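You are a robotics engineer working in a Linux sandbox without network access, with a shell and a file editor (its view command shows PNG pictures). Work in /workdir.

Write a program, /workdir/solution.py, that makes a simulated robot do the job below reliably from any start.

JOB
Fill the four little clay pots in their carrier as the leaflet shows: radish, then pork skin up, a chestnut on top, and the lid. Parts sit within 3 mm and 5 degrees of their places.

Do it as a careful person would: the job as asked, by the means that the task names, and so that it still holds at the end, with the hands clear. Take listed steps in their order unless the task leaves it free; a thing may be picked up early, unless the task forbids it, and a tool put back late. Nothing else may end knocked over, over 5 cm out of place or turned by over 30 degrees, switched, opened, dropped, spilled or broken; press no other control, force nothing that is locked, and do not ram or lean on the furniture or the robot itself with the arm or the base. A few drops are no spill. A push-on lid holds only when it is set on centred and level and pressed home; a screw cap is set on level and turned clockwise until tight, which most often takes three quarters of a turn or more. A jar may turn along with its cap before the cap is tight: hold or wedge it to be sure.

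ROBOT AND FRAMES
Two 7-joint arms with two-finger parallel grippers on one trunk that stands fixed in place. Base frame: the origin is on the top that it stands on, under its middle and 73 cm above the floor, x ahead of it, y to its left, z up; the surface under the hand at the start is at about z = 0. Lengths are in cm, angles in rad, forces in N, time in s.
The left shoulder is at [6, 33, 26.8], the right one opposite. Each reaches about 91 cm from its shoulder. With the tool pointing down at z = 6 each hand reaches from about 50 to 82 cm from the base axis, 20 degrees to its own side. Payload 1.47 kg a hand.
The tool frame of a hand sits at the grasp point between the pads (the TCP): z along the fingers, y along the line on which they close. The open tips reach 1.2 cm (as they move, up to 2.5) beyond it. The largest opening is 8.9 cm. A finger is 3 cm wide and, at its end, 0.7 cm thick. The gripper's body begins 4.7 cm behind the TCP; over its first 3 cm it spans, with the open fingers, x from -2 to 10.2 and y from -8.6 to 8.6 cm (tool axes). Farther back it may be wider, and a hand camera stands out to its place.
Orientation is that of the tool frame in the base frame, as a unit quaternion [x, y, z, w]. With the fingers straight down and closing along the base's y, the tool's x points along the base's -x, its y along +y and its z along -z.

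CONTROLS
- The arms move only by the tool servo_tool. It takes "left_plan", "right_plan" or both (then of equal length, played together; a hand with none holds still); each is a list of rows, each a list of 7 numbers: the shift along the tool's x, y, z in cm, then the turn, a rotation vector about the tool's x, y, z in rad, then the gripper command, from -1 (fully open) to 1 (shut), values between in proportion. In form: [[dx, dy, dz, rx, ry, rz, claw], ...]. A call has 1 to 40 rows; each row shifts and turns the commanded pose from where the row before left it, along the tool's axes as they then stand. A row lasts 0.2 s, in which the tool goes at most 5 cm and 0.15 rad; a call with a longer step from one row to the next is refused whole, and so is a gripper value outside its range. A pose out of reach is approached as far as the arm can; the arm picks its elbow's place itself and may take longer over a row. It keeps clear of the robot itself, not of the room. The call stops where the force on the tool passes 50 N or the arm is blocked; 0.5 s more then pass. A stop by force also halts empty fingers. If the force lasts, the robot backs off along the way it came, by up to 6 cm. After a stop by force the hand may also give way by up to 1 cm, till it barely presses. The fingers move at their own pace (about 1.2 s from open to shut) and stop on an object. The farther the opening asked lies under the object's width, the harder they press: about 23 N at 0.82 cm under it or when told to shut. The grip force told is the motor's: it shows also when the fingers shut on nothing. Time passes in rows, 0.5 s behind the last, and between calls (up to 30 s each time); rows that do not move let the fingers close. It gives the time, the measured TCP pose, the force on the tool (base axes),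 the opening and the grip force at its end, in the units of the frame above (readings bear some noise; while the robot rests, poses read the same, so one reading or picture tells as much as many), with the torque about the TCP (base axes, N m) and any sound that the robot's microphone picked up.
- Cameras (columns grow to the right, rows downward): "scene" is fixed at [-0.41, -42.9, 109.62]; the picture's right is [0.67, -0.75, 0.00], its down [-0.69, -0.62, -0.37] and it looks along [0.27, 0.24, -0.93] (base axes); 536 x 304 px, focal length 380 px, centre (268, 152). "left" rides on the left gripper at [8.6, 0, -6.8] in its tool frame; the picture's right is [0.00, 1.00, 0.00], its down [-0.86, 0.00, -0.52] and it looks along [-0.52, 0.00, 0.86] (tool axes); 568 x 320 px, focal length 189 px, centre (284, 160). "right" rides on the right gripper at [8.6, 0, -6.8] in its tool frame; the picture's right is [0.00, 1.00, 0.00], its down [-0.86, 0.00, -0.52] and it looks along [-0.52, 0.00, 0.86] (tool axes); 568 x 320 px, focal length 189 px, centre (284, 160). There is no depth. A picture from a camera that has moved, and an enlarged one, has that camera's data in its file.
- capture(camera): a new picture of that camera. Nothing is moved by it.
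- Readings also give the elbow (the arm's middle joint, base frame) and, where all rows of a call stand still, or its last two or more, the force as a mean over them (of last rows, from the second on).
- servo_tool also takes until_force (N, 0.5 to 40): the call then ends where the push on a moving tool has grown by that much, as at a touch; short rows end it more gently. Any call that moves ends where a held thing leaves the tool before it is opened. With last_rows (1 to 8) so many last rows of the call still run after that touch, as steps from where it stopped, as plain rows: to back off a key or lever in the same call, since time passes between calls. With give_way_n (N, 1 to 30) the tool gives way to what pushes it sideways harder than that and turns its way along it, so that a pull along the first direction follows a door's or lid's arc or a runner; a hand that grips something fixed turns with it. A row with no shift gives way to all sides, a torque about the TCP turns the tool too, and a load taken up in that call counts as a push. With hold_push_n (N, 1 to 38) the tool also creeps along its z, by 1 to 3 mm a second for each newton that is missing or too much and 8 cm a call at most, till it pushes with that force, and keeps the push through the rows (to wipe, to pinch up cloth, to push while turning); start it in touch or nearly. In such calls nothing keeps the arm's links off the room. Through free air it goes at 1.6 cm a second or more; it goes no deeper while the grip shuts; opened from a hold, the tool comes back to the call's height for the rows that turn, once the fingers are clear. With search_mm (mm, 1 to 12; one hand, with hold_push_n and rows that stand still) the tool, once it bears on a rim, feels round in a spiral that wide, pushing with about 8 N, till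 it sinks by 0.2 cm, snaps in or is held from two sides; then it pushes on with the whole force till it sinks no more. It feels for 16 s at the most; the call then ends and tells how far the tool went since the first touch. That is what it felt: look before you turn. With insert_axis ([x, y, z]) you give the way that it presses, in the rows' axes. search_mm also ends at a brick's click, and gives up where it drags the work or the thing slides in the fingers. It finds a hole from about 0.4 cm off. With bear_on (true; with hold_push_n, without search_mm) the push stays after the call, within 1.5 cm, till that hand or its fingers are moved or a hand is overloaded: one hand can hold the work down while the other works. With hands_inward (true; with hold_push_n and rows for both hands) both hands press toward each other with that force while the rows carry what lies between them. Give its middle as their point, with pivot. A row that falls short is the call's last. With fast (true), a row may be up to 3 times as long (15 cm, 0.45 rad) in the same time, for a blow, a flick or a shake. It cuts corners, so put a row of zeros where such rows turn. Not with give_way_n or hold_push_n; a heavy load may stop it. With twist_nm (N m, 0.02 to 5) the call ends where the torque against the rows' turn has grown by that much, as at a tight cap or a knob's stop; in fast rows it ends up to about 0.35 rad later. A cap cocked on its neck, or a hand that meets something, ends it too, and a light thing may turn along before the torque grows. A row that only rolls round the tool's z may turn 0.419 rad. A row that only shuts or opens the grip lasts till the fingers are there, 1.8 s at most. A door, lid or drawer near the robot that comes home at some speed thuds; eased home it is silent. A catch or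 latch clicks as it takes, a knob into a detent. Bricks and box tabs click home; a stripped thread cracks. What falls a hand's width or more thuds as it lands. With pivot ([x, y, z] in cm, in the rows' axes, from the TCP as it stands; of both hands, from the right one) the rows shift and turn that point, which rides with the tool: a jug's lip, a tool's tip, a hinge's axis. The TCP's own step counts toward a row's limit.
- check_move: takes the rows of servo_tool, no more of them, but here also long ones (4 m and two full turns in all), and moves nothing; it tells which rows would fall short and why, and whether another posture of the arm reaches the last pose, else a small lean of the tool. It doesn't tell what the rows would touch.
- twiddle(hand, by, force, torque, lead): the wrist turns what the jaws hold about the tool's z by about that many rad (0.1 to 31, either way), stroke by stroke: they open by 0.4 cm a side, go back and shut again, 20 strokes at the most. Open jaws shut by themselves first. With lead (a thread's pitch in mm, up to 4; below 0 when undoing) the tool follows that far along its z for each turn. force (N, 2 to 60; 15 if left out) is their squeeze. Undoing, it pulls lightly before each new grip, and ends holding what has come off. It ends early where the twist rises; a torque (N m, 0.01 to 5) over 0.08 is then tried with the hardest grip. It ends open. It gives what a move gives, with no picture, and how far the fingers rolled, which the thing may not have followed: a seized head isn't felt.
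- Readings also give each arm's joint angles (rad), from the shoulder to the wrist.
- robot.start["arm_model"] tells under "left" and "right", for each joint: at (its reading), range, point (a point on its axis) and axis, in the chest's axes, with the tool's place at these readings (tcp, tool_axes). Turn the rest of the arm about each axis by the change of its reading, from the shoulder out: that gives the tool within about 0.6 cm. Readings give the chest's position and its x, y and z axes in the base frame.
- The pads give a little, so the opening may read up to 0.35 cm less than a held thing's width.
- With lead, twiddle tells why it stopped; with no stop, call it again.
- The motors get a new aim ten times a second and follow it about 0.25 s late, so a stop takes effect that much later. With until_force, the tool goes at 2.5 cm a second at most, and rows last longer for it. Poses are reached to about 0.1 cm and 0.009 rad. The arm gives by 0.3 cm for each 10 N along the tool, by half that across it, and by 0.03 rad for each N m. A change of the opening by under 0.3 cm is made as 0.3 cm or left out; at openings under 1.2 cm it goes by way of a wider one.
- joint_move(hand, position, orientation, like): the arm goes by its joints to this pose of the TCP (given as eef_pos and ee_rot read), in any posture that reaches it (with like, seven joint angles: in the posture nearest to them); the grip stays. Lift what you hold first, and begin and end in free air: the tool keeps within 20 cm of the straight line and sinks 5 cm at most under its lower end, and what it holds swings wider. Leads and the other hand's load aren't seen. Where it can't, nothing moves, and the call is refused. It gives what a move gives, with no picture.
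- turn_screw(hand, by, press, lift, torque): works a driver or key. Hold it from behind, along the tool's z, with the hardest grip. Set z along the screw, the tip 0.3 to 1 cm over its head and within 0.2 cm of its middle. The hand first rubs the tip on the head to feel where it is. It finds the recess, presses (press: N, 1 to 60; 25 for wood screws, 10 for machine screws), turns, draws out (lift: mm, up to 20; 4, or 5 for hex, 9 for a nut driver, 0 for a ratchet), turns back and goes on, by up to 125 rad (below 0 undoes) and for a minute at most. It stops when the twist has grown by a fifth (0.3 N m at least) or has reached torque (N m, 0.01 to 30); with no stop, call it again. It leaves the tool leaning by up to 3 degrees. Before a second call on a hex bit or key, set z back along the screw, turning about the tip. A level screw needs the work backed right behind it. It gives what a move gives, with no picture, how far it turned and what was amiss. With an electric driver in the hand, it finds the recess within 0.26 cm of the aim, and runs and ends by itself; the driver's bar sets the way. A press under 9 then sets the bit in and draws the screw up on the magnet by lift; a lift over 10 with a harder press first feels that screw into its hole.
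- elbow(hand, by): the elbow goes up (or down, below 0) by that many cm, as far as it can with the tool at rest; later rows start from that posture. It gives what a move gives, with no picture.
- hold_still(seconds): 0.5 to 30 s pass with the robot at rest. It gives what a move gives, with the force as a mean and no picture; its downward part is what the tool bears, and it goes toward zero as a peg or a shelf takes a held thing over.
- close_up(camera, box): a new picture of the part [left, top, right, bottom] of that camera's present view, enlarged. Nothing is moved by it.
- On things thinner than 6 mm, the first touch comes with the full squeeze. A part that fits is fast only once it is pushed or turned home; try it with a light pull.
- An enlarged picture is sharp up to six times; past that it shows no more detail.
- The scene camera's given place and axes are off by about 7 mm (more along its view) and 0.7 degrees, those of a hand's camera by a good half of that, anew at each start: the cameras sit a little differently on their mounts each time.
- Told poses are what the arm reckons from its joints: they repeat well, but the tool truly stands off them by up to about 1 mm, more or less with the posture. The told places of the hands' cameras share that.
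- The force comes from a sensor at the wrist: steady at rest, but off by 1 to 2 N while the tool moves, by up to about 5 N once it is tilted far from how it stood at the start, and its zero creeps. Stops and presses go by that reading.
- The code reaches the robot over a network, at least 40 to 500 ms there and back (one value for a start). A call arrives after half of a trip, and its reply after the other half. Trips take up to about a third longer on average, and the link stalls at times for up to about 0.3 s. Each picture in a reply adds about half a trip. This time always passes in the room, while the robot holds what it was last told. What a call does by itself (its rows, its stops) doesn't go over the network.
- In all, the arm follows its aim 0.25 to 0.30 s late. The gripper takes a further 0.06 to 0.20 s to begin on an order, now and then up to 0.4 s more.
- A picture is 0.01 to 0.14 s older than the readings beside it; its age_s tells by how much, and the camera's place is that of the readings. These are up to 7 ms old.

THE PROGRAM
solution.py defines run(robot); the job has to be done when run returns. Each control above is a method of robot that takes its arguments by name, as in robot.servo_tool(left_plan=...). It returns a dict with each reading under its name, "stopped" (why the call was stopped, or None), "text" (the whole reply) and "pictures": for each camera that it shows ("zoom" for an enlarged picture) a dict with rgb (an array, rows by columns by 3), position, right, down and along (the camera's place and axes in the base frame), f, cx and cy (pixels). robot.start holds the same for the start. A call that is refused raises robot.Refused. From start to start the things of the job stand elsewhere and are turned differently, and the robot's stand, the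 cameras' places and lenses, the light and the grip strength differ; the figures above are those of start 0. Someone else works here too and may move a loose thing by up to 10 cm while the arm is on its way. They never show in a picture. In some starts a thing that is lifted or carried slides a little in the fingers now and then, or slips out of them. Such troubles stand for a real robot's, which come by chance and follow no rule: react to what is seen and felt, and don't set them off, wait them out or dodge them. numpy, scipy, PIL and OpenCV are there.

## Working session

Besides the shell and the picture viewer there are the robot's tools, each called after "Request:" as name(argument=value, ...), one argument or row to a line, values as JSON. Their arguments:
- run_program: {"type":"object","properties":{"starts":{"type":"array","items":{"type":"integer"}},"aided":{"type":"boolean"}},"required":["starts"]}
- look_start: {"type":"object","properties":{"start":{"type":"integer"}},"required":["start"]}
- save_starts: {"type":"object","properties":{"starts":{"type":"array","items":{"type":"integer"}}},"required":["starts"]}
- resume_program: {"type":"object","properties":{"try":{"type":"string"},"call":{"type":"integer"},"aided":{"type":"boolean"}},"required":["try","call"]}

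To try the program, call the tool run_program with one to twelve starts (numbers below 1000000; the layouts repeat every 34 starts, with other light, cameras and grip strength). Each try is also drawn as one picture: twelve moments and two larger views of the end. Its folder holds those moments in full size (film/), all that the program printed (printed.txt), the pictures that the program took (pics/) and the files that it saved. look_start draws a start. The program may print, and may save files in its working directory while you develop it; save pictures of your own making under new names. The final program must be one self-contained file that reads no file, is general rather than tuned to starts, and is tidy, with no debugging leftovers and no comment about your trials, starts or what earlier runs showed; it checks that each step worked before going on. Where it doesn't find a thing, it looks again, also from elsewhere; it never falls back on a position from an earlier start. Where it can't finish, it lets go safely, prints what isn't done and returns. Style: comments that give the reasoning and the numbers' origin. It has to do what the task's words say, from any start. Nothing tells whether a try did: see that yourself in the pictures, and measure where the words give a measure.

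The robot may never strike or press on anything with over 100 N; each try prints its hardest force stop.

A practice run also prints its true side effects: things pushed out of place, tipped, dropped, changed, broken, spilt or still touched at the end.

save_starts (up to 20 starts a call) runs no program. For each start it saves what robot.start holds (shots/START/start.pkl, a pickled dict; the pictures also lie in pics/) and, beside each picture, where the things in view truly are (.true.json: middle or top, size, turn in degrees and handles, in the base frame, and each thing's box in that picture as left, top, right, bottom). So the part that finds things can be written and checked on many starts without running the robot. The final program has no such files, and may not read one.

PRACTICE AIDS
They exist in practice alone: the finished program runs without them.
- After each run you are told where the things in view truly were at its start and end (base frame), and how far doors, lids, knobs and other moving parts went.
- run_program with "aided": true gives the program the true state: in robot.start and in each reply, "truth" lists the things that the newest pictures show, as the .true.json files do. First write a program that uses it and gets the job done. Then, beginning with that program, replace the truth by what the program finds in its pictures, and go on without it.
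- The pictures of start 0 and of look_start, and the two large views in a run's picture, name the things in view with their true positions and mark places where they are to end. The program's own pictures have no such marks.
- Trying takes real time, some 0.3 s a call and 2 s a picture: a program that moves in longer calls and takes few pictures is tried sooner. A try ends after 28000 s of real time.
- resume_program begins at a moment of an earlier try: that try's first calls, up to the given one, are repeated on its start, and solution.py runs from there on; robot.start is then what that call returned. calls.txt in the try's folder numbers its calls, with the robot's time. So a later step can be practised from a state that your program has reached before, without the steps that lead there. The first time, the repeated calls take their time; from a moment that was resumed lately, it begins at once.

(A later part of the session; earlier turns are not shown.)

Request:
run_program(
  starts=[5125,8161,8162,8163,8164,8165,8166,8167,8168,8169,8170,8171],
)

```text
start 5125: the program ran to its end; ended at 1248 s after 752 calls; force stops 0; side effects: none; picture: runs/064_start5125/film.png
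truly, at the start (base frame, cm): bamboo carrier middle [31.7, -10.8, 1.0], turned -88.0 degrees; little clay pot middle [24.0, 9.5, 3.1], turned -27.0 degrees; radish round middle [48.0, 23.3, 1.3], turned -90.0 degrees; braised pork square middle [49.1, -8.1, 1.8], turned -87.0 degrees; glazed chestnut middle [19.2, -53.1, 1.4], turned -86.0 degrees; little clay lid middle [24.9, -28.6, 1.9], turned -75.0 degrees; little clay pot middle [8.6, 13.0, 3.1], turned 41.0 degrees; radish round middle [48.0, 16.1, 1.3], turned -90.0 degrees; braised pork square middle [49.0, -14.7, 1.8], turned -97.0 degrees; glazed chestnut middle [25.1, -52.8, 1.4], turned -36.0 degrees; little clay lid middle [20.9, -42.1, 1.9], turned -95.0 degrees; little clay pot middle [36.4, 7.6, 3.1], turned 3.0 degrees; radish round middle [48.0, 8.9, 1.3], turned -90.0 degrees; braised pork square middle [48.9, -21.3, 1.8], turned -89.0 degrees; glazed chestnut middle [31.1, -52.3, 1.4], turned 14.0 degrees; little clay lid middle [38.7, -32.4, 1.9], turned -85.0 degrees
truly, at the end (base frame, cm): bamboo carrier middle [31.7, -10.8, 1.0], turned -88.0 degrees; little clay pot middle [37.0, -15.9, 4.1], turned -88.0 degrees; radish round middle [36.7, -5.4, 2.4], turned -126.0 degrees; braised pork square middle [26.7, -16.3, 4.4], turned -88.0 degrees; little clay lid middle [36.6, -5.4, 8.5], turned -29.0 degrees; little clay pot middle [36.7, -5.5, 4.1], turned 92.0 degrees; radish round middle [26.2, -5.8, 2.4], turned -130.0 degrees; braised pork square middle [26.2, -5.9, 4.4], turned -88.0 degrees; little clay lid middle [37.1, -16.0, 8.5], turned -23.0 degrees; little clay pot middle [26.7, -16.3, 4.1], turned -88.0 degrees; radish round middle [37.0, -15.9, 2.4], turned -116.0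 degrees; braised pork square middle [36.6, -5.4, 4.4], turned -88.0 degrees; little clay lid middle [26.3, -5.9, 8.5], turned -33.0 degrees; little clay pot middle [26.3, -5.9, 4.1], turned -88.0 degrees; radish round middle [26.6, -16.2, 2.4], turned -122.0 degrees; little clay lid middle [26.6, -16.3, 8.5], turned -76.0 degrees
All four pots are filled and lidded.

start 8161: the program ran to its end; ended at 1220 s after 777 calls; force stops 0; side effects: none; picture: runs/064_start8161/film.png
truly, at the start (base frame, cm): bamboo carrier middle [28.2, -9.5, 1.0], turned -93.0 degrees; little clay pot middle [25.3, 8.7, 3.1], turned -9.0 degrees; radish round middle [48.0, 23.3, 1.3], turned -90.0 degrees; braised pork square middle [47.2, -11.1, 1.8], turned -85.0 degrees; glazed chestnut middle [23.9, -53.5, 1.4], turned -91.0 degrees; little clay lid middle [20.6, -27.7, 1.9], turned -87.0 degrees; little clay pot middle [24.6, 23.6, 3.1], turned -164.0 degrees; radish round middle [48.0, 16.1, 1.3], turned -90.0 degrees; braised pork square middle [47.3, -17.7, 1.8], turned -95.0 degrees; glazed chestnut middle [29.8, -53.7, 1.4], turned -41.0 degrees; little clay lid middle [25.2, -40.0, 1.9], turned -11.0 degrees; little clay pot middle [37.2, 9.3, 3.1], turned -1.0 degrees; radish round middle [48.0, 8.9, 1.3], turned -90.0 degrees; braised pork square middle [47.4, -24.3, 1.8], turned -87.0 degrees; glazed chestnut middle [35.8, -53.7, 1.4], turned 9.0 degrees; little clay lid middle [36.9, -27.0, 1.9], turned -87.0 degrees
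truly, at the end (base frame, cm): bamboo carrier middle [28.2, -9.5, 1.0], turned -93.0 degrees; little clay pot middle [23.3, -4.1, 4.1], turned 87.0 degrees; radish round middle [33.8, -4.6, 2.4], turned -128.0 degrees; braised pork square middle [23.3, -4.1, 4.4], turned -3.0 degrees; little clay lid middle [33.7, -4.6, 8.5], turned -52.0 degrees; little clay pot middle [33.8, -4.6, 4.1], turned 87.0 degrees; radish round middle [23.4, -4.0, 2.4], turned -135.0 degrees; little clay lid middle [33.2, -15.0, 8.5], turned 42.0 degrees; little clay pot middle [22.8, -14.4, 4.1], turned -93.0 degrees; radish round middle [33.2, -15.0, 2.4], turned -119.0 degrees; little clay lid middle [23.3, -4.1, 8.5], turned -38.0 degrees; little clay pot middle [33.2, -15.0, 4.1], turned -93.0 degrees; radish round middle [22.9, -14.5, 2.4], turned -124.0 degrees; little clay lid middle [22.8, -14.5, 8.5], turned -20.0 degrees
Trying again: the pot does not lie as it seemed to
Trying again: the pot slipped out of the fingers
All four pots are filled and lidded.

start 8162: the program ran to its end; ended at 1206 s after 836 calls; force stops 0; side effects: none; picture: runs/064_start8162/film.png
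truly, at the start (base frame, cm): bamboo carrier middle [30.8, -21.0, 1.0], turned -95.0 degrees; little clay pot middle [18.8, -1.4, 3.1], turned 20.0 degrees; radish round middle [48.0, 13.3, 1.3], turned -90.0 degrees; braised pork square middle [49.3, -19.6, 1.8], turned -86.0 degrees; glazed chestnut middle [25.9, -59.6, 1.4], turned -90.0 degrees; little clay lid middle [21.5, -41.3, 1.9], turned -95.0 degrees; little clay pot middle [12.5, 16.5, 3.1], turned 138.0 degrees; radish round middle [48.0, 6.1, 1.3], turned -90.0 degrees; braised pork square middle [49.3, -26.2, 1.8], turned -96.0 degrees; glazed chestnut middle [31.9, -59.7, 1.4], turned -40.0 degrees; little clay lid middle [34.8, -69.2, 1.9], turned -16.0 degrees; little clay pot middle [33.6, -2.3, 3.1], turned -6.0 degrees; radish round middle [48.0, -1.1, 1.3], turned -90.0 degrees; braised pork square middle [49.3, -32.8, 1.8], turned -88.0 degrees; glazed chestnut middle [37.8, -59.6, 1.4], turned 10.0 degrees; little clay lid middle [36.5, -38.4, 1.9], turned -89.0 degrees
truly, at the end (base frame, cm): bamboo carrier middle [30.8, -21.0, 1.0], turned -95.0 degrees; little clay pot middle [35.6, -26.7, 4.1], turned 85.0 degrees; radish round middle [36.5, -16.3, 2.4], turned -125.0 degrees; braised pork square middle [25.2, -25.8, 4.4], turned -95.0 degrees; little clay lid middle [35.5, -26.7, 8.5], turned -60.0 degrees; little clay pot middle [26.1, -15.4, 4.1], turned 85.0 degrees; radish round middle [26.1, -15.5, 2.4], turned -130.0 degrees; braised pork square middle [26.1, -15.3, 4.4], turned -95.0 degrees; little clay lid middle [25.3, -25.8, 8.5], turned 55.0 degrees; little clay pot middle [25.2, -25.8, 4.1], turned -95.0 degrees; radish round middle [35.5, -26.7, 2.4], turned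 -112.0 degrees; little clay lid middle [26.2, -15.4, 8.5], turned -38.0 degrees; little clay pot middle [36.5, -16.3, 4.1], turned 85.0 degrees; radish round middle [25.2, -25.8, 2.4], turned -115.0 degrees; little clay lid middle [36.5, -16.3, 8.5], turned 55.0 degrees
Trying again: the chestnut slipped out of the fingers
Trying again: the lid does not lie as it seemed to
All four pots are filled and lidded.

start 8163: the program ran to its end; ended at 1300 s after 785 calls; force stops 0; side effects: none; picture: runs/064_start8163/film.png
truly, at the start (base frame, cm): bamboo carrier middle [28.7, -21.0, 1.0], turned -86.0 degrees; little clay pot middle [23.3, -1.0, 3.1], turned 14.0 degrees; radish round middle [48.0, 13.3, 1.3], turned -90.0 degrees; braised pork square middle [48.3, -20.7, 1.8], turned -89.0 degrees; glazed chestnut middle [23.4, -62.6, 1.4], turned -91.0 degrees; little clay lid middle [31.3, -50.5, 1.9], turned 106.0 degrees; radish round middle [48.0, 6.1, 1.3], turned -90.0 degrees; braised pork square middle [47.9, -27.3, 1.8], turned -99.0 degrees; glazed chestnut middle [29.3, -62.8, 1.4], turned -41.0 degrees; little clay lid middle [12.5, -46.9, 1.9], turned -69.0 degrees; little clay pot middle [36.2, -1.9, 3.1], turned -6.0 degrees; radish round middle [48.0, -1.1, 1.3], turned -90.0 degrees; braised pork square middle [47.5, -33.9, 1.8], turned -91.0 degrees; glazed chestnut middle [35.3, -62.8, 1.4], turned 9.0 degrees; little clay lid middle [33.3, -38.5, 1.9], turned -80.0 degrees; little clay pot middle [35.0, 12.1, 3.1], turned 6.0 degrees
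truly, at the end (base frame, cm): bamboo carrier middle [28.7, -21.0, 1.0], turned -86.0 degrees; little clay pot middle [34.2, -25.8, 4.1], turned 94.0 degrees; radish round middle [33.5, -15.5, 2.4], turned -125.0 degrees; braised pork square middle [23.2, -16.2, 4.4], turned -86.0 degrees; little clay lid middle [33.6, -15.4, 8.5], turned 173.0 degrees; little clay pot middle [33.5, -15.4, 4.1], turned 93.0 degrees; radish round middle [34.3, -26.0, 2.4], turned -120.0 degrees; braised pork square middle [24.0, -26.5, 4.4], turned 4.0 degrees; little clay lid middle [34.2, -25.9, 8.5], turned 1.0 degrees; little clay pot middle [23.9, -26.6, 4.1], turned -86.0 degrees; radish round middle [23.2, -16.3, 2.4], turned -129.0 degrees; little clay pot middle [23.2, -16.2, 4.1], turned -86.0 degrees; little clay lid middle [24.0, -26.6, 8.5], turned -135.0 degrees
Trying again: the radish slipped out of the fingers
All four pots are filled and lidded.

start 8164: the program ran to its end; ended at 1227 s after 692 calls; force stops 0; side effects: none; picture: runs/064_start8164/film.png
truly, at the start (base frame, cm): bamboo carrier middle [31.1, -9.8, 1.0], turned -89.0 degrees; little clay pot middle [21.9, 8.0, 3.1], turned -12.0 degrees; radish round middle [48.0, 23.3, 1.3], turned -90.0 degrees; braised pork square middle [48.6, -10.4, 1.8], turned -90.0 degrees; glazed chestnut middle [28.6, -54.5, 1.4], turned -89.0 degrees; little clay lid middle [17.9, -32.8, 1.9], turned -84.0 degrees; little clay pot middle [21.0, 19.7, 3.1], turned -100.0 degrees; radish round middle [48.0, 16.1, 1.3], turned -90.0 degrees; braised pork square middle [48.2, -16.9, 1.8], turned -100.0 degrees; glazed chestnut middle [34.6, -54.5, 1.4], turned -39.0 degrees; little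 clay lid middle [29.1, -42.0, 1.9], turned -94.0 degrees; little clay pot middle [35.0, 13.7, 3.1], turned -6.0 degrees; radish round middle [48.0, 8.9, 1.3], turned -90.0 degrees; braised pork square middle [47.7, -23.5, 1.8], turned -92.0 degrees; glazed chestnut middle [40.5, -54.3, 1.4], turned 11.0 degrees; little clay lid middle [34.9, -26.7, 1.9], turned -83.0 degrees
truly, at the end (base frame, cm): bamboo carrier middle [31.1, -9.8, 1.0], turned -89.0 degrees; little clay pot middle [36.4, -14.9, 4.1], turned 91.0 degrees; radish round middle [36.3, -4.5, 2.4], turned -151.0 degrees; braised pork square middle [25.9, -4.5, 4.4], turned -89.0 degrees; little clay lid middle [36.2, -4.6, 8.5], turned -25.0 degrees; little clay pot middle [36.3, -4.6, 4.1], turned -89.0 degrees; radish round middle [25.9, -4.7, 2.4], turned -130.0 degrees; braised pork square middle [26.0, -15.1, 4.4], turned -89.0 degrees; little clay lid middle [36.4, -14.9, 8.5], turned -42.0 degrees; little clay pot middle [26.1, -15.1, 4.1], turned -89.0 degrees; braised pork square middle [36.2, -4.5, 4.4], turned -89.0 degrees; little clay lid middle [25.8, -4.6, 8.5], turned -41.0 degrees; little clay pot middle [25.9, -4.6, 4.1], turned 91.0 degrees; braised pork square middle [36.2, -15.0, 4.4], turned -89.0 degrees; little clay lid middle [26.0, -15.1, 8.5], turned 144.0 degrees
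Trying again: the radish slipped out of the fingers
All four pots are filled and lidded.

start 8165: the program ran to its end; ended at 2353 s after 1594 calls; force stops 0; side effects: none; picture: runs/064_start8165/film.png
truly, at the start (base frame, cm): bamboo carrier middle [23.8, -14.5, 1.0], turned -84.0 degrees; little clay pot middle [16.2, 6.3, 3.1], turned -14.0 degrees; radish round middle [43.0, 18.3, 1.3], turned -90.0 degrees; braised pork square middle [43.8, -16.1, 1.8], turned -87.0 degrees; glazed chestnut middle [20.4, -57.5, 1.4], turned -98.0 degrees; little clay lid middle [20.1, -33.9, 1.9], turned -76.0 degrees; little clay pot middle [4.2, 17.7, 3.1], turned -92.0 degrees; radish round middle [43.0, 11.1, 1.3], turned -90.0 degrees; braised pork square middle [43.6, -22.7, 1.8], turned -97.0 degrees; glazed chestnut middle [26.3, -58.4, 1.4], turned -48.0 degrees; little clay lid middle [19.5, -47.4, 1.9], turned -94.0 degrees; little clay pot middle [31.1, 3.6, 3.1], turned 1.0 degrees; radish round middle [43.0, 3.9, 1.3], turned -90.0 degrees; braised pork square middle [43.4, -29.3, 1.8], turned -89.0 degrees; glazed chestnut middle [32.2, -59.1, 1.4], turned 2.0 degrees; little clay lid middle [33.8, -32.5, 1.9], turned -95.0 degrees
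truly, at the end (base frame, cm): bamboo carrier middle [23.8, -14.5, 1.0], turned -84.0 degrees; little clay pot middle [29.4, -19.2, 4.1], turned -84.0 degrees; radish round middle [28.3, -8.9, 2.4], turned -132.0 degrees; braised pork square middle [18.0, -9.9, 4.4], turned -84.0 degrees; little clay lid middle [28.3, -8.9, 8.5], turned -24.0 degrees; little clay pot middle [28.4, -8.8, 4.1], turned -84.0 degrees; radish round middle [29.4, -19.2, 2.4], turned -127.0 degrees; braised pork square middle [19.1, -20.3, 4.4], turned 6.0 degrees; little clay lid middle [29.4, -19.3, 8.5], turned -23.0 degrees; little clay pot middle [19.1, -20.3, 4.1], turned 96.0 degrees; radish round middle [18.0, -9.9, 2.4], turned -126.0 degrees; glazed chestnut middle [19.1, -20.3, 6.6], turned -84.0 degrees; little clay lid middle [18.1, -9.9, 8.5], turned -34.0 degrees; little clay pot middle [18.0, -9.9, 4.1], turned 95.0 degrees; little clay lid middle [22.7, -33.4, 2.0], turned -56.0 degrees
Trying again: the lid slipped out of the fingers
Trying again: the lid slipped out of the fingers
Trying again: the lid does not lie as it seemed to
Trying again: the lid does not lie as it seemed to
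Trying again: the lid does not stand upright in the open
Trying again: the lid does not stand upright in the open
Trying again: a lid is still lost
Trying again: the lid does not stand upright in the open
Trying again: the lid does not stand upright in the open
Trying again: the lid does not stand upright in the open
Trying again: the lid does not lie as it seemed to
Trying again: the lid does not lie as it seemed to
Trying again: the lid does not stand upright in the open
Trying again: the lid does not stand upright in the open
Trying again: the lid does not stand upright in the open
Trying again: a lid is still lost
Trying again: the lid does not stand upright in the open
Trying again: the lid does not stand upright in the open
Trying again: the lid does not stand upright in the open
Trying again: a lid is still lost
Trying again: the lid does not stand upright in the open
Trying again: a lid is still lost
Trying again: the lid does not stand upright in the open
Not done: the lid in place 2 is missing or unchecked.

start 8166: the program ran to its end; ended at 1360 s after 972 calls; force stops 0; side effects: none; picture: runs/064_start8166/film.png
truly, at the start (base frame, cm): bamboo carrier middle [32.3, -20.0, 1.0], turned -90.0 degrees; little clay pot middle [22.7, -0.1, 3.1], turned -33.0 degrees; radish round middle [48.0, 13.3, 1.3], turned -90.0 degrees; braised pork square middle [49.3, -19.6, 1.8], turned -86.0 degrees; glazed chestnut middle [33.0, -60.4, 1.4], turned -107.0 degrees; little clay lid middle [20.6, -36.9, 1.9], turned -103.0 degrees; radish round middle [48.0, 6.1, 1.3], turned -90.0 degrees; braised pork square middle [49.3, -26.2, 1.8], turned -96.0 degrees; glazed chestnut middle [38.7, -62.2, 1.4], turned -57.0 degrees;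 little clay lid middle [8.7, -48.8, 1.9], turned -25.0 degrees; little clay pot middle [36.1, 0.0, 3.1], turned -8.0 degrees; radish round middle [48.0, -1.1, 1.3], turned -90.0 degrees; braised pork square middle [49.3, -32.8, 1.8], turned -88.0 degrees; glazed chestnut middle [44.4, -63.9, 1.4], turned -7.0 degrees; little clay lid middle [32.1, -37.5, 1.9], turned -75.0 degrees; little clay pot middle [35.5, 17.3, 3.1], turned 8.0 degrees
truly, at the end (base frame, cm): bamboo carrier middle [32.3, -20.0, 1.0], turned -90.0 degrees; little clay pot middle [37.5, -14.9, 4.1], turned -90.0 degrees; radish round middle [37.5, -14.9, 2.4], turned -124.0 degrees; braised pork square middle [27.1, -25.1, 4.4], turned -90.0 degrees; little clay lid middle [37.5, -25.2, 8.5], turned -66.0 degrees; little clay pot middle [37.5, -25.2, 4.1], turned 90.0 degrees; radish round middle [27.1, -14.9, 2.4], turned -126.0 degrees; little clay lid middle [27.0, -14.8, 8.5], turned 97.0 degrees; little clay pot middle [27.1, -25.2, 4.1], turned -90.0 degrees; radish round middle [37.5, -25.3, 2.4], turned -116.0 degrees; little clay lid middle [37.4, -14.9, 8.5], turned -38.0 degrees; little clay pot middle [27.0, -14.9, 4.1], turned -90.0 degrees; radish round middle [27.1, -25.2, 2.4], turned -119.0 degrees; little clay lid middle [27.1, -25.2, 8.5], turned -38.0 degrees
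Trying again: the lid slipped out of the fingers
Trying again: the lid slipped out of the fingers
All four pots are filled and lidded.

start 8167: the program ran to its end; ended at 1068 s after 679 calls; force stops 0; side effects: none; picture: runs/064_start8167/film.png
truly, at the start (base frame, cm): bamboo carrier middle [27.6, 11.2, 1.0], turned -93.0 degrees; little clay pot middle [21.7, 29.1, 3.1], turned -9.0 degrees; radish round middle [48.0, 43.3, 1.3], turned -90.0 degrees; braised pork square middle [47.9, 7.9, 1.8], turned -84.0 degrees; glazed chestnut middle [25.3, -34.5, 1.4], turned -85.0 degrees; little clay lid middle [24.2, -7.6, 1.9], turned -102.0 degrees; little clay pot middle [24.3, 41.3, 3.1], turned 16.0 degrees; radish round middle [48.0, 36.1, 1.3], turned -90.0 degrees; braised pork square middle [48.2, 1.3, 1.8], turned -94.0 degrees; glazed chestnut middle [31.2, -34.1, 1.4], turned -35.0 degrees; little clay lid middle [37.6, -21.3, 1.9], turned -81.0 degrees; little clay pot middle [37.7, 31.7, 3.1], turned 5.0 degrees; radish round middle [48.0, 28.9, 1.3], turned -90.0 degrees; braised pork square middle [48.4, -5.3, 1.8], turned -86.0 degrees; glazed chestnut middle [37.1, -33.5, 1.4], turned 15.0 degrees; little clay lid middle [37.4, -8.0, 1.9], turned -77.0 degrees
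truly, at the end (base frame, cm): bamboo carrier middle [27.6, 11.2, 1.0], turned -93.0 degrees; little clay pot middle [32.5, 5.8, 4.1], turned -92.0 degrees; radish round middle [33.0, 16.0, 2.4], turned -133.0 degrees; braised pork square middle [22.5, 16.5, 4.4], turned -3.0 degrees; little clay lid middle [33.0, 16.1, 8.5], turned -95.0 degrees; little clay pot middle [32.9, 16.1, 4.1], turned -92.0 degrees; radish round middle [32.6, 5.7, 2.4], turned -140.0 degrees; braised pork square middle [22.1, 6.2, 4.4], turned -93.0 degrees; little clay lid middle [22.1, 6.2, 8.5], turned -34.0 degrees; little clay pot middle [22.1, 6.1, 4.1], turned -93.0 degrees; radish round middle [22.6, 16.6, 2.4], turned -132.0 degrees; braised pork square middle [32.9, 16.1, 4.4], turned -92.0 degrees; little clay lid middle [22.5, 16.5, 8.5], turned -43.0 degrees; little clay pot middle [22.6, 16.6, 4.1], turned -93.0 degrees; little clay lid middle [32.5, 5.9, 8.5], turned 15.0 degrees
All four pots are filled and lidded.

start 8168: the program ran to its end; ended at 1028 s after 725 calls; force stops 0; side effects: none; picture: runs/064_start8168/film.png
truly, at the start (base frame, cm): bamboo carrier middle [31.8, -18.7, 1.0], turned -89.0 degrees; little clay pot middle [24.4, 1.1, 3.1], turned -15.0 degrees; radish round middle [48.0, 13.3, 1.3], turned -90.0 degrees; braised pork square middle [49.3, -19.6, 1.8], turned -86.0 degrees; glazed chestnut middle [23.9, -65.4, 1.4], turned -78.0 degrees; little clay lid middle [20.5, -45.2, 1.9], turned 37.0 degrees; little clay pot middle [14.9, 15.1, 3.1], turned -146.0 degrees; radish round middle [48.0, 6.1, 1.3], turned -90.0 degrees; braised pork square middle [49.3, -26.2, 1.8], turned -96.0 degrees; glazed chestnut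 middle [29.7, -64.3, 1.4], turned -28.0 degrees; little clay lid middle [36.5, -49.0, 1.9], turned -67.0 degrees; little clay pot middle [37.0, -0.8, 3.1], turned -11.0 degrees; radish round middle [48.0, -1.1, 1.3], turned -90.0 degrees; braised pork square middle [49.3, -32.8, 1.8], turned -88.0 degrees; glazed chestnut middle [35.5, -63.0, 1.4], turned 22.0 degrees; little clay lid middle [38.1, -35.2, 1.9], turned -92.0 degrees
truly, at the end (base frame, cm): bamboo carrier middle [31.8, -18.7, 1.0], turned -89.0 degrees; little clay pot middle [37.1, -23.8, 4.1], turned -88.0 degrees; radish round middle [36.9, -13.5, 2.4], turned -121.0 degrees; braised pork square middle [26.6, -13.6, 4.4], turned -89.0 degrees; little clay lid middle [37.0, -13.3, 8.5], turned 112.0 degrees; little clay pot middle [26.5, -13.7, 4.1], turned -89.0 degrees; radish round middle [26.5, -13.6, 2.4], turned -119.0 degrees; little clay lid middle [26.8, -24.0, 8.5], turned -14.0 degrees; little clay pot middle [26.8, -24.0, 4.1], turned -89.0 degrees; radish round middle [37.2, -23.8, 2.4], turned -114.0 degrees; little clay pot middle [36.9, -13.3, 4.1], turned 91.0 degrees; radish round middle [26.8, -24.1, 2.4], turned -111.0 degrees; little clay lid middle [37.2, -23.8, 8.5], turned -10.0 degrees
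Trying again: the lid slipped out of the fingers
All four pots are filled and lidded.

start 8169: the program ran to its end; ended at 978 s after 697 calls; force stops 0; side effects: none; picture: runs/064_start8169/film.png
truly, at the start (base frame, cm): bamboo carrier middle [31.8, -11.7, 1.0], turned -90.0 degrees; little clay pot middle [17.3, 6.5, 3.1], turned -10.0 degrees; radish round middle [48.0, 23.3, 1.3], turned -90.0 degrees; braised pork square middle [49.3, -9.6, 1.8], turned -86.0 degrees; glazed chestnut middle [28.1, -54.7, 1.4], turned -84.0 degrees; little clay lid middle [22.8, -29.5, 1.9], turned -89.0 degrees; little clay pot middle [18.8, 18.2, 3.1], turned -167.0 degrees; radish round middle [48.0, 16.1, 1.3], turned -90.0 degrees; braised pork square middle [49.3, -16.2, 1.8], turned -96.0 degrees; glazed chestnut middle [34.0, -54.2, 1.4], turned -34.0 degrees; little clay lid middle [29.7, -40.4, 1.9], turned -69.0 degrees; little clay pot middle [31.1, 5.9, 3.1], turned -1.0 degrees; radish round middle [48.0, 8.9, 1.3], turned -90.0 degrees; braised pork square middle [49.3, -22.8, 1.8], turned -88.0 degrees; glazed chestnut middle [39.9, -53.5, 1.4], turned 16.0 degrees; little clay lid middle [38.2, -28.4, 1.9], turned -84.0 degrees
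truly, at the end (base frame, cm): bamboo carrier middle [31.8, -11.7, 1.0], turned -90.0 degrees; little clay pot middle [26.7, -16.9, 4.1], turned 90.0 degrees; radish round middle [37.1, -6.5, 2.4], turned -131.0 degrees; braised pork square middle [26.7, -16.8, 4.4], turned -90.0 degrees; little clay pot middle [26.7, -6.5, 4.1], turned -90.0 degrees; radish round middle [26.7, -6.5, 2.4], turned -132.0 degrees; braised pork square middle [26.6, -6.5, 4.4], turned -90.0 degrees; little clay lid middle [37.0, -16.8, 8.5], turned -24.0 degrees; little clay pot middle [37.1, -16.8, 4.1], turned 91.0 degrees; radish round middle [37.1, -16.8, 2.4], turned -121.0 degrees; little clay lid middle [26.7, -6.5, 8.5], turned -40.0 degrees; little clay pot middle [37.1, -6.5, 4.1], turned -90.0 degrees; radish round middle [26.8, -17.0, 2.4], turned -122.0 degrees; little clay lid middle [26.7, -17.0, 8.5], turned -145.0 degrees
Trying again: the pot met something on its way down
All four pots are filled and lidded.

start 8170: the program ran to its end; ended at 1062 s after 738 calls; force stops 0; side effects: none; picture: runs/064_start8170/film.png
truly, at the start (base frame, cm): bamboo carrier middle [29.6, -18.9, 1.0], turned -88.0 degrees; little clay pot middle [21.9, -1.1, 3.1], turned -7.0 degrees; radish round middle [48.0, 13.3, 1.3], turned -90.0 degrees; braised pork square middle [49.3, -19.6, 1.8], turned -86.0 degrees; glazed chestnut middle [30.4, -61.9, 1.4], turned -95.0 degrees; little clay lid middle [20.6, -38.7, 1.9], turned -73.0 degrees; radish round middle [48.0, 6.1, 1.3], turned -90.0 degrees; braised pork square middle [49.3, -26.2, 1.8], turned -96.0 degrees; glazed chestnut middle [36.4, -62.5, 1.4], turned -45.0 degrees; little clay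 lid middle [4.8, -47.6, 1.9], turned -91.0 degrees; little clay pot middle [37.1, -1.7, 3.1], turned -4.0 degrees; radish round middle [48.0, -1.1, 1.3], turned -90.0 degrees; braised pork square middle [49.3, -32.8, 1.8], turned -88.0 degrees; glazed chestnut middle [42.3, -63.0, 1.4], turned 5.0 degrees; little clay lid middle [35.5, -47.5, 1.9], turned -161.0 degrees; little clay pot middle [37.6, 11.2, 3.1], turned 1.0 degrees
truly, at the end (base frame, cm): bamboo carrier middle [29.6, -18.9, 1.0], turned -88.0 degrees; little clay pot middle [35.0, -23.9, 4.1], turned -88.0 degrees; radish round middle [34.5, -13.7, 2.4], turned -122.0 degrees; braised pork square middle [24.2, -13.9, 4.4], turned -88.0 degrees; little clay lid middle [34.5, -13.7, 8.5], turned -29.0 degrees; little clay pot middle [34.5, -13.6, 4.1], turned -88.0 degrees; radish round middle [34.9, -24.0, 2.4], turned -122.0 degrees; little clay lid middle [35.0, -24.0, 8.5], turned 19.0 degrees; little clay pot middle [24.6, -24.3, 4.1], turned -88.0 degrees; radish round middle [24.2, -14.0, 2.4], turned -118.0 degrees; little clay lid middle [24.2, -14.0, 8.5], turned -89.0 degrees; little clay pot middle [24.2, -14.0, 4.1], turned -88.0 degrees; radish round middle [24.5, -24.3, 2.4], turned -118.0 degrees; little clay lid middle [24.5, -24.3, 8.5], turned 146.0 degrees
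All four pots are filled and lidded.

start 8171: the program ran to its end; ended at 1173 s after 701 calls; force stops 0; side effects: none; picture: runs/064_start8171/film.png
truly, at the start (base frame, cm): bamboo carrier middle [29.6, -10.2, 1.0], turned -84.0 degrees; little clay pot middle [25.9, 9.2, 3.1], turned 3.0 degrees; radish round middle [47.9, 23.9, 1.3], turned -90.0 degrees; braised pork square middle [48.5, -10.1, 1.8], turned -87.0 degrees; glazed chestnut middle [22.4, -54.1, 1.4], turned -86.0 degrees; little clay lid middle [23.0, -27.6, 1.9], turned -87.0 degrees; radish round middle [47.9, 16.7, 1.3], turned -90.0 degrees; braised pork square middle [48.3, -16.7, 1.8], turned -97.0 degrees; glazed chestnut middle [28.4, -53.7, 1.4], turned -36.0 degrees; little clay lid middle [23.8, -43.0, 1.9], turned -82.0 degrees; little clay pot middle [37.3, 8.5, 3.1], turned 4.0 degrees; radish round middle [47.9, 9.5, 1.3], turned -90.0 degrees; braised pork square middle [48.2, -23.3, 1.8], turned -89.0 degrees; glazed chestnut middle [34.3, -53.3, 1.4], turned 14.0 degrees; little clay lid middle [36.4, -28.9, 1.9], turned -109.0 degrees; little clay pot middle [35.0, 26.4, 3.1], turned -45.0 degrees
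truly, at the end (base frame, cm): bamboo carrier middle [29.6, -10.2, 1.0], turned -84.0 degrees; little clay pot middle [35.3, -14.7, 4.1], turned 96.0 degrees; radish round middle [34.2, -4.5, 2.4], turned -133.0 degrees; braised pork square middle [23.8, -5.5, 4.4], turned -83.0 degrees; little clay lid middle [34.3, -4.4, 8.5], turned -49.0 degrees; little clay pot middle [34.2, -4.5, 4.1], turned -83.0 degrees; braised pork square middle [25.1, -15.8, 4.4], turned -84.0 degrees; little clay lid middle [35.4, -14.7, 8.5], turned -21.0 degrees; little clay pot middle [25.0, -15.9, 4.1], turned -83.0 degrees; radish round middle [23.9, -5.5, 2.4], turned -126.0 degrees; braised pork square middle [34.1, -4.4, 4.4], turned -83.0 degrees; little clay lid middle [23.9, -5.5, 8.5], turned -60.0 degrees; little clay pot middle [23.9, -5.5, 4.1], turned -83.0 degrees; braised pork square middle [35.4, -14.7, 4.4], turned -83.0 degrees; little clay lid middle [25.1, -15.8, 8.5], turned -41.0 degrees
All four pots are filled and lidded.
```

```bash
cd /workdir; ls runs/064_start8165; ls runs/064_start8165/pics | wc -l; cat runs/064_start8165/printed.txt; grep -n -i "thud\|sound" runs/064_start8165/calls.txt | head; sed -n 640,760p runs/064_start8165/calls.txt | cut -c1-200
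```

```text
calls.txt
film
film.png
pics
printed.txt
solution.py
880
Trying again: the lid slipped out of the fingers
Trying again: the lid slipped out of the fingers
Trying again: the lid does not lie as it seemed to
Trying again: the lid does not lie as it seemed to
Trying again: the lid does not stand upright in the open
Trying again: the lid does not stand upright in the open
Trying again: a lid is still lost
Trying again: the lid does not stand upright in the open
Trying again: the lid does not stand upright in the open
Trying again: the lid does not stand upright in the open
Trying again: the lid does not lie as it seemed to
Trying again: the lid does not lie as it seemed to
Trying again: the lid does not stand upright in the open
Trying again: the lid does not stand upright in the open
Trying again: the lid does not stand upright in the open
Trying again: a lid is still lost
Trying again: the lid does not stand upright in the open
Trying again: the lid does not stand upright in the open
Trying again: the lid does not stand upright in the open
Trying again: a lid is still lost
Trying again: the lid does not stand upright in the open
Trying again: a lid is still lost
Trying again: the lid does not stand upright in the open
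Not done: the lid in place 2 is missing or unchecked.
640 973.7 s close_up
641 977.3 s elbow
642 977.5 s check_move
643 978.8 s servo_tool
644 978.9 s close_up
645 979.2 s check_move
646 981.9 s servo_tool
647 982.0 s close_up
648 984.4 s elbow
649 984.6 s check_move
650 988.6 s servo_tool
651 988.8 s capture
652 989.1 s check_move
653 992.6 s servo_tool
654 992.7 s close_up
655 993.0 s check_move
656 994.9 s servo_tool
657 995.0 s close_up
658 995.6 s check_move
659 997.4 s servo_tool
660 1000.3 s servo_tool
661 1001.8 s servo_tool
662 1002.0 s close_up
663 1002.7 s check_move
664 1008.0 s servo_tool
665 1008.1 s capture
666 1014.1 s servo_tool
667 1015.4 s servo_tool
668 1016.7 s servo_tool
669 1018.2 s elbow
670 1018.3 s check_move
671 1021.0 s servo_tool
672 1022.9 s servo_tool
673 1023.0 s close_up
674 1023.3 s check_move
675 1025.4 s servo_tool
676 1025.5 s close_up
677 1026.4 s check_move
678 1028.2 s servo_tool
679 1028.4 s capture
680 1029.7 s elbow
681 1029.9 s check_move
682 1032.6 s servo_tool
683 1032.7 s close_up
684 1033.0 s check_move
685 1035.5 s servo_tool
686 1035.6 s close_up
687 1036.0 s check_move
688 1037.5 s servo_tool
689 1040.3 s servo_tool
690 1041.6 s servo_tool
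691 1041.7 s close_up
692 1042.4 s check_move
693 1046.7 s servo_tool
694 1048.2 s servo_tool
695 1049.8 s servo_tool
696 1050.1 s check_move
697 1053.0 s servo_tool
698 1054.7 s servo_tool
699 1054.8 s close_up
700 1056.1 s elbow
701 1056.2 s check_move
702 1058.7 s servo_tool
703 1058.8 s close_up
704 1059.2 s check_move
705 1060.6 s servo_tool
706 1060.8 s capture
707 1061.1 s check_move
708 1063.4 s servo_tool
709 1063.5 s close_up
710 1065.2 s elbow
711 1065.3 s check_move
712 1067.4 s servo_tool
713 1067.5 s close_up
714 1067.8 s check_move
715 1072.5 s servo_tool
716 1072.6 s close_up
717 1073.9 s elbow
718 1074.1 s check_move
719 1079.8 s servo_tool
720 1079.9 s close_up
721 1081.9 s check_move
722 1084.1 s servo_tool
723 1084.2 s close_up
724 1084.5 s check_move
725 1087.7 s servo_tool
726 1087.9 s close_up
727 1090.2 s elbow
728 1090.4 s check_move
729 1093.3 s servo_tool
730 1093.4 s close_up
731 1093.7 s check_move
732 1096.2 s servo_tool
733 1096.3 s close_up
734 1097.7 s elbow
735 1097.8 s check_move
736 1101.7 s servo_tool
737 1101.8 s close_up
738 1102.1 s check_move
739 1107.8 s servo_tool
740 1108.0 s close_up
741 1110.2 s check_move
742 1112.8 s servo_tool
743 1113.0 s close_up
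744 1116.4 s elbow
745 1116.6 s check_move
746 1120.7 s servo_tool
747 1120.8 s capture
748 1122.3 s elbow
749 1122.5 s check_move
750 1126.1 s servo_tool
751 1126.3 s close_up
752 1126.5 s check_move
753 1128.6 s servo_tool
754 1128.7 s close_up
755 1129.1 s check_move
756 1132.5 s servo_tool
757 1132.7 s capture
758 1133.0 s check_move
759 1135.9 s servo_tool
760 1136.0 s capture
```

View /workdir/runs/064_start8165/film.png

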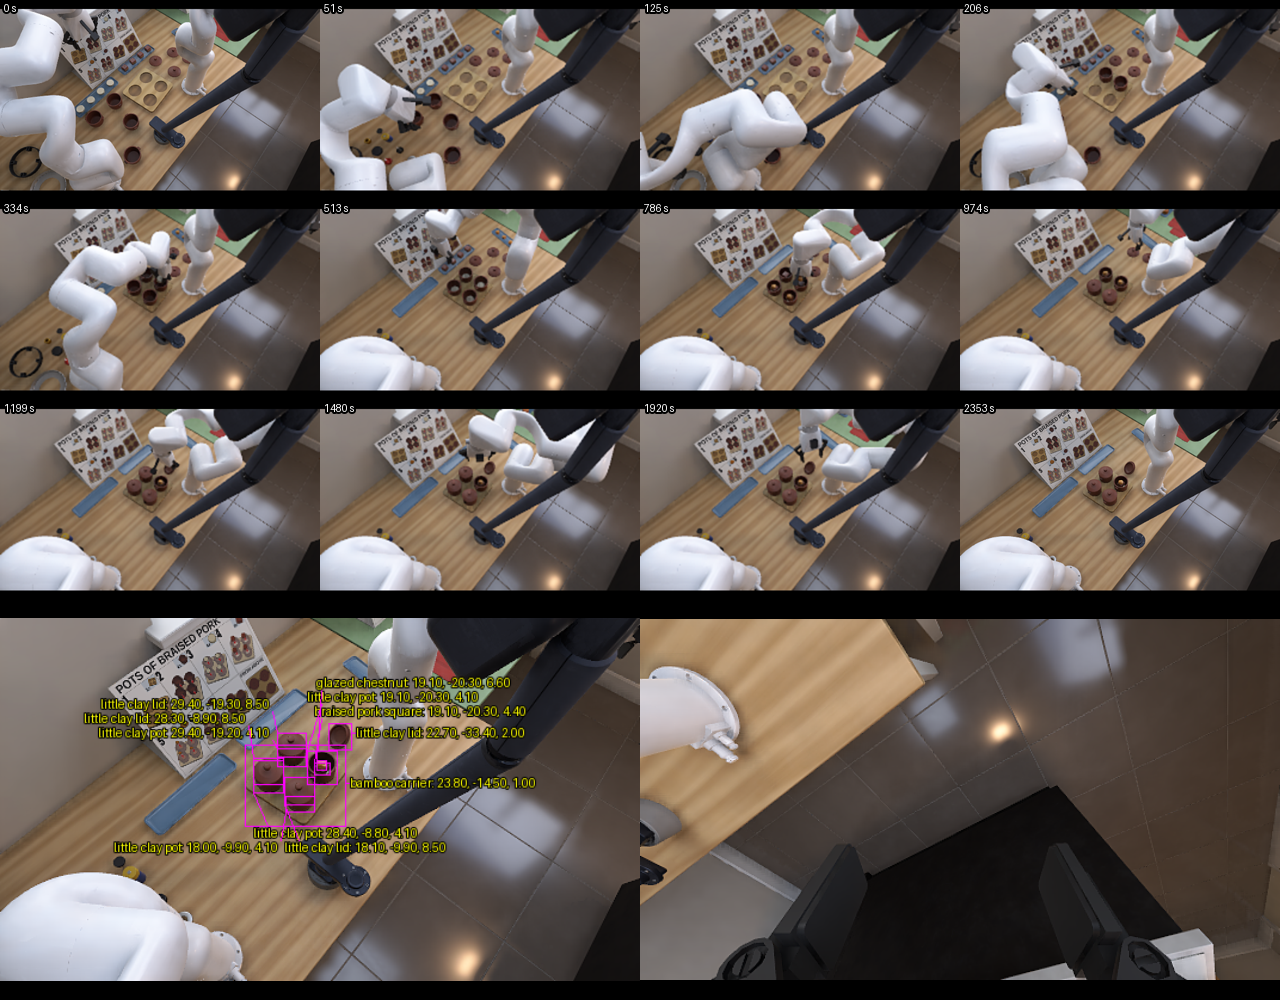

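```bash
cd /workdir/dev; grep -n "def \|^class " src/d_job.py; grep -n "does not stand upright" -B25 -A12 src/d_job.py | head -120
```

```text
26:class Job:
27:    def __init__(self, robot):
53:    def things(self):
57:    def terrain(self, without=()):
63:    def masks(self, views, thing):
67:    def surface(self, places, views):
77:    def target(self, kind, recess):
86:    def waiting(self, kind):
90:    def next_kind(self):
93:    def among_pots(self, thing):
99:    def recheck(self, recesses):
102:    def lose(self, thing):
106:    def failures(self, thing, *reasons):
111:    def trust(self, thing):
117:    def whim(self, thing):
122:    def astray(self, thing):
128:    def camera_poses(self, point, ways, distance, headings=None):
147:    def view_from(self, poses, point=None, radius=None):
155:    def look(self, thing, *ways_in_turn, spare=1.0, distance=13):
165:    def wide_view(self, point, distance=38):
169:    def fit_carrier(self, views):
173:    def carrier_stays(self, views):
181:    def spot_carrier(self, views, centre, yaw):
194:    def check_carrier(self):
214:    def move_carrier(self, T):
221:    def spot_leaflet(self, views):
236:    def detect(self, views, wanted=None):
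285:        def rank(thing):
302:    def lookouts(self):
308:    def park(self):
315:    def take_arm(self, side):
325:    def find_station(self):
341:    def calibrate(self):
374:    def promise(self, thing):
380:    def choose(self, kind):
388:    def find_part(self, kind):
411:    def examine(self, guess):
441:    def room(self, T, width, terrain, floor=0.0):
446:    def set_downs(self, held, target, terrain, twist):
461:    def grasps(self, thing, views=(), recess=None):
499:    def seize(self, thing, grip, ways):
527:    def pick(self, thing, grip, ways):
532:    def sees_load(self, load):
544:    def put(self, recess, allowance=(0, 0, 0)):
588:    def put_back(self):
602:    def register(self, thing):
611:    def loosened(self, thing):
621:    def after_slip(self):
634:    def look_round(self, point, radius):
646:    def search(self, lead):
675:    def grabs(self, thing):
708:    def bare_spots(self, thing, near):
735:    def set_aside(self, thing, grip, ways, near):
763:    def lift_out(self, thing):
777:    def refill(self, recess):
785:    def finds(self, kind, recess):
799:    def retrieve(self):
830:    def measure_pot(self, recess, views, least):
839:    def look_into(self, recess):
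846:    def inspect(self, recess):
872:    def askew(self, recess):
880:    def align(self, recess):
897:    def drag(self, thing, target):
920:    def settle(self, recess):
959:    def bring(self, thing, views):
977:    def place(self, kind):
991:    def take_handy_arm(self):
995:    def step(self):
1024:    def progress(self):
1027:    def work(self):
1043:    def leave(self):
1052:    def report(self):
1065:def run(robot):
391-        views = self.wide_view(centre if guess is None else (centre + guess.T[:2, 3]) / 2, 34)
392-        if not (views and self.carrier_stays(views)):
393-            self.check_carrier()
394-        self.detect(views)
395-        for spot in self.lookouts():
396-            guess = self.choose(kind)
397-            if guess and self.promise(guess) > 0.8:
398-                break
399-            self.detect(self.wide_view(spot, 30), kind)
400-        guess = self.choose(kind)
401-        if guess is None or self.promise(guess) < 0.8:
402-            for mishap in self.mishaps[::-1]:
403-                if mishap.kind is kind and self.failures(mishap) < 2:
404-                    self.duds.append((mishap, None))
405-                    self.leads.append(mishap)
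406-                    raise Setback(f"a {kind.name} is still lost")
407-        if guess is None:
408-            raise OutOfReach(f"no {kind.name} is in sight")
409-        return guess
410-
411-    def examine(self, guess):
412-        """The exact pose of a loose part, and the close pictures that show it."""
413-        kind = guess.kind
414-        if tilt_of(guess.T) > 0.12 or self.among_pots(guess):
415-            self.lose(guess)
416:            raise Setback(f"the {kind.name} does not stand upright in the open")
417-        # An unlikely one may lie among tall things of other people: the hand keeps well above it.
418-        unlikely = self.promise(guess) < 0.8
419-        views = self.look(guess, FROM_ABOVE, ASLANT, spare=2.2 if kind is CHESTNUT else 1,
420-                          distance=25 if unlikely else 13)
421-        thing = locate(guess, views, self.masks(views, guess))
422-        print("examine", show(guess), show(thing))  # DBG
423-        self.loose.remove(guess)
424-        floor = self.surface(thing.T[None, :3, 3], views)[0]
425-        colour = match_views(kind, thing.T[:3, :3], thing.T[None, :3, 3], views)[0][0]
426-        print("   skin %.2f" % skin_side(thing, views) if kind is PORK else "  ", "match %.2f floor %.2f" % (colour, thing.T[2, 3] - floor))  # DBG
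427-        # A flat look-alike fits only by sinking into the top.  Pork whose sides show badly
428-        # gives a skin side near 0, against 0.1 or more either way when they show well.
```

```bash
cd /workdir/runs/064_start8165/pics; ls | grep png | awk -F_ '$1>=380 && $1<=470' | tr '\n' ' '; cat /workdir/dev/lastpics.py
```

```text
382_zoom.png 385_right.png 388_zoom.png 391_zoom.png 397_zoom.png 400_right.png 407_zoom.png 411_right.png 414_zoom.png 417_zoom.png 422_zoom.png 425_right.png 433_zoom.png 437_right.png 440_zoom.png 443_zoom.png 448_zoom.png 452_right.png 459_zoom.png 462_right.png 465_zoom.png 468_zoom.png import sys,os,glob
from PIL import Image,ImageDraw
run=sys.argv[1]; starts=sys.argv[2:]
W=Image.new('RGB',(4*400,((len(starts)+1)//2)*225))
for i,s in enumerate(starts):
    fs=sorted(glob.glob(f'/workdir/runs/{run}_start{s}/pics/*.png'),key=lambda f:int(os.path.basename(f).split('_')[0]))
    wide=[f for f in fs if 'zoom' not in f][-1]
    for j,f in enumerate([wide,fs[-2]]):
        im=Image.open(f).convert('RGB').resize((400,225)); ImageDraw.Draw(im).text((4,4),s+' '+os.path.basename(f),fill=(255,255,0))
        W.paste(im,((i%2*2+j)*400,i//2*225))
W.save('img/t.png')
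```

```bash
cd /workdir/dev; sed -n 1,127p src/d_job.py
```

```text
# ---------------------------------------------------------------- the job

# Ways to look at a thing: (pitch of the hand, angle of the line of sight from the fingers' axis).
# The fingers hide what lies beyond 0.6, and the picture ends at -0.16.
FROM_ABOVE = [(-0.3, 0.33), (0, 0.25), (0.3, 0.25)]
ASLANT = [(0, 0.54), (0.3, 0.45), (-0.3, 0.58)]
HEADINGS = np.arange(24) * PI / 12

# Where an arm looks for parts: ahead of the carrier's middle, and out to the arm's own side.
LOOKOUTS = [(10, 20), (-7, 30), (8, 42), (-12, 10), (14, 0), (-10, -12), (8, -25)]

# Leaning farther than this, the hand's housing or its camera would come down on the top.
LEANS = -1.05, 0.6

# Both arms reach this place with ease.
BETWEEN_ARMS = np.array([32.0, 0, 0])

# The job allows 0.3 and 5 degrees; the pictures measure to about 0.08 and 1 degree.  Pork is left
# alone longer, as pushing it may move the radish too; a lid that is seated is central anyway.
SHIFT_LIMITS = {POT: 0.2, RADISH: 0.17, PORK: 0.2, CHESTNUT: 0.17, LID: 0.27}
TURN_LIMIT, TILT_LIMIT = np.radians(3.0), np.radians(3.3)


class Job:
    def __init__(self, robot):
        self.robot = robot
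        self.arms = {side: Arm(robot, side) for side in ("left", "right")}
        self.arm = self.arms["right"]
        self.carrier = None
        self.leaflet = None                     # the middle of its foot
        self.loose = []                         # the parts that are not in place
        self.stacks = [[] for _ in RECESSES]    # those that are, from the pot up
        self.unchecked = []                     # recesses whose top part has to be looked at
        self.measured = set()                   # (side, recess) where that arm knows the pot
        self.corrections = Counter()            # by (kind, recess, parts in its stack)
        self.flaws = {}                         # (kind, recess): whether corrections were in vain
        self.duds = []                          # (loose part, the kind of setback that it gave)
        self.mishaps = []                       # parts as they were last seen before going astray
        self.leads = []                         # those of them that have yet to be followed up
        self.lifted = {}                        # recess: the food for whose sake its pot is out
        self.origin = None                      # the hand's pose when it took its load
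        self.doubt = False                      # whether the carrier may have been moved
        self.alarms = set()                     # (kind, recess) for which that was thought before
        self.kind = POT                         # what is being put in
        self.swap_arms = False                  # whether the less handy arm has to do it
        # A picture that shows nothing of use can leave a fit without data: that is a setback too.
        self.setbacks = Setback, robot.Refused, ValueError, cv2.error

    # ---- what is where

    def things(self):
        placed = list(itertools.chain(*self.stacks))
        return [self.carrier] * bool(self.carrier) + placed + self.loose

    def terrain(self, without=()):
        # Till the leaflet has been found, the hands only go back, away from it.
        leaflet = (90, 0) if self.leaflet is None else self.leaflet
        return Terrain([t for t in self.things() if t not in without], leaflet,
                       [arm.shoulder for arm in self.arms.values()] + [(0, 0)])

    def masks(self, views, thing):
        others = self.things() + ([self.arm.carried()] if self.arm.load else [])
        return [view.free_of(others, thing) for view in views]

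    def surface(self, places, views):
        """Height of what a thing would lie on at these places: top, tray, carrier or recess."""
        around = np.zeros(len(places))
        for view in views:
            pixels = view.project(places[:, None] * (1, 1, 0) + ring(2.7, TRAY, 8))
            around = np.maximum(around, sample(view.colours["tray"], pixels).mean(1))
        local = apply(inverse(self.carrier.T), places)[:, :2]
        sunk = norm(local[:, None] - RECESSES[:, :2]).min(1) < 2.0
        return np.where(abs(local).max(1) < 10.6, 2.0 - sunk, TRAY * (around > 0.35))

    def target(self, kind, recess):
        """Where a part belongs.  A pot has 0.27 of play in its recess: the lid has to follow
        it, and the food goes halfway, so that it is central to both."""
        T = self.carrier.T @ pose(RECESSES[recess])
        if kind is not POT:
            T[:2, 3] += (self.stacks[recess][0].T - T)[:2, 3] * (1 if kind is LID else 0.5)
        T[2, 3] = kind.seat
        return T

    def waiting(self, kind):
        """The recesses where this kind of part comes next."""
        return [i for i, stack in enumerate(self.stacks) if len(stack) == STEPS.index(kind)]

    def next_kind(self):
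        return next((kind for kind in STEPS if self.waiting(kind)), None)

    def among_pots(self, thing):
        """Whether food lies on the carrier, but not in a pot."""
        return thing.kind in FOOD \
            and abs(apply(inverse(self.carrier.T), thing.middle)[:2]).max() < 11.5 \
            and all(norm(thing.middle[:2] - s[0].middle[:2]) > 3.5 for s in self.stacks if s)

    def recheck(self, recesses):
        self.unchecked += [i for i in recesses if self.stacks[i] and i not in self.unchecked]

    def lose(self, thing):
        self.mishaps.append(thing)
        self.leads.append(thing)

    def failures(self, thing, *reasons):
        """How often nothing came of a part as it lies now: in all, or for these reasons."""
        return sum(dud.kind is thing.kind and apart(dud.T, thing.T) < 1.5
                   for dud, reason in self.duds if reason in reasons or not reasons)

    def trust(self, thing):
        """A part is genuine after all.  Two pictures can disagree by the arm's 1 mm of error,
        which spoils a fit; that it did so here now only counts as a plain failure."""
        self.duds = [(dud, None if reason is Mistaken and apart(dud.T, thing.T) < 1.5 else reason)
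                     for dud, reason in self.duds]

    def whim(self, thing):
        """A source of small random costs, so that after a failure another way comes first."""
        random, failures = np.random.default_rng(len(self.duds)), self.failures(thing)
        return lambda: failures * random.random()

    def astray(self, thing):
        """Whether a part lies where one of its kind may have fallen."""
        return any(m.kind is thing.kind and apart(m.T, thing.T) < 18 for m in self.mishaps)

    # ---- looking
```

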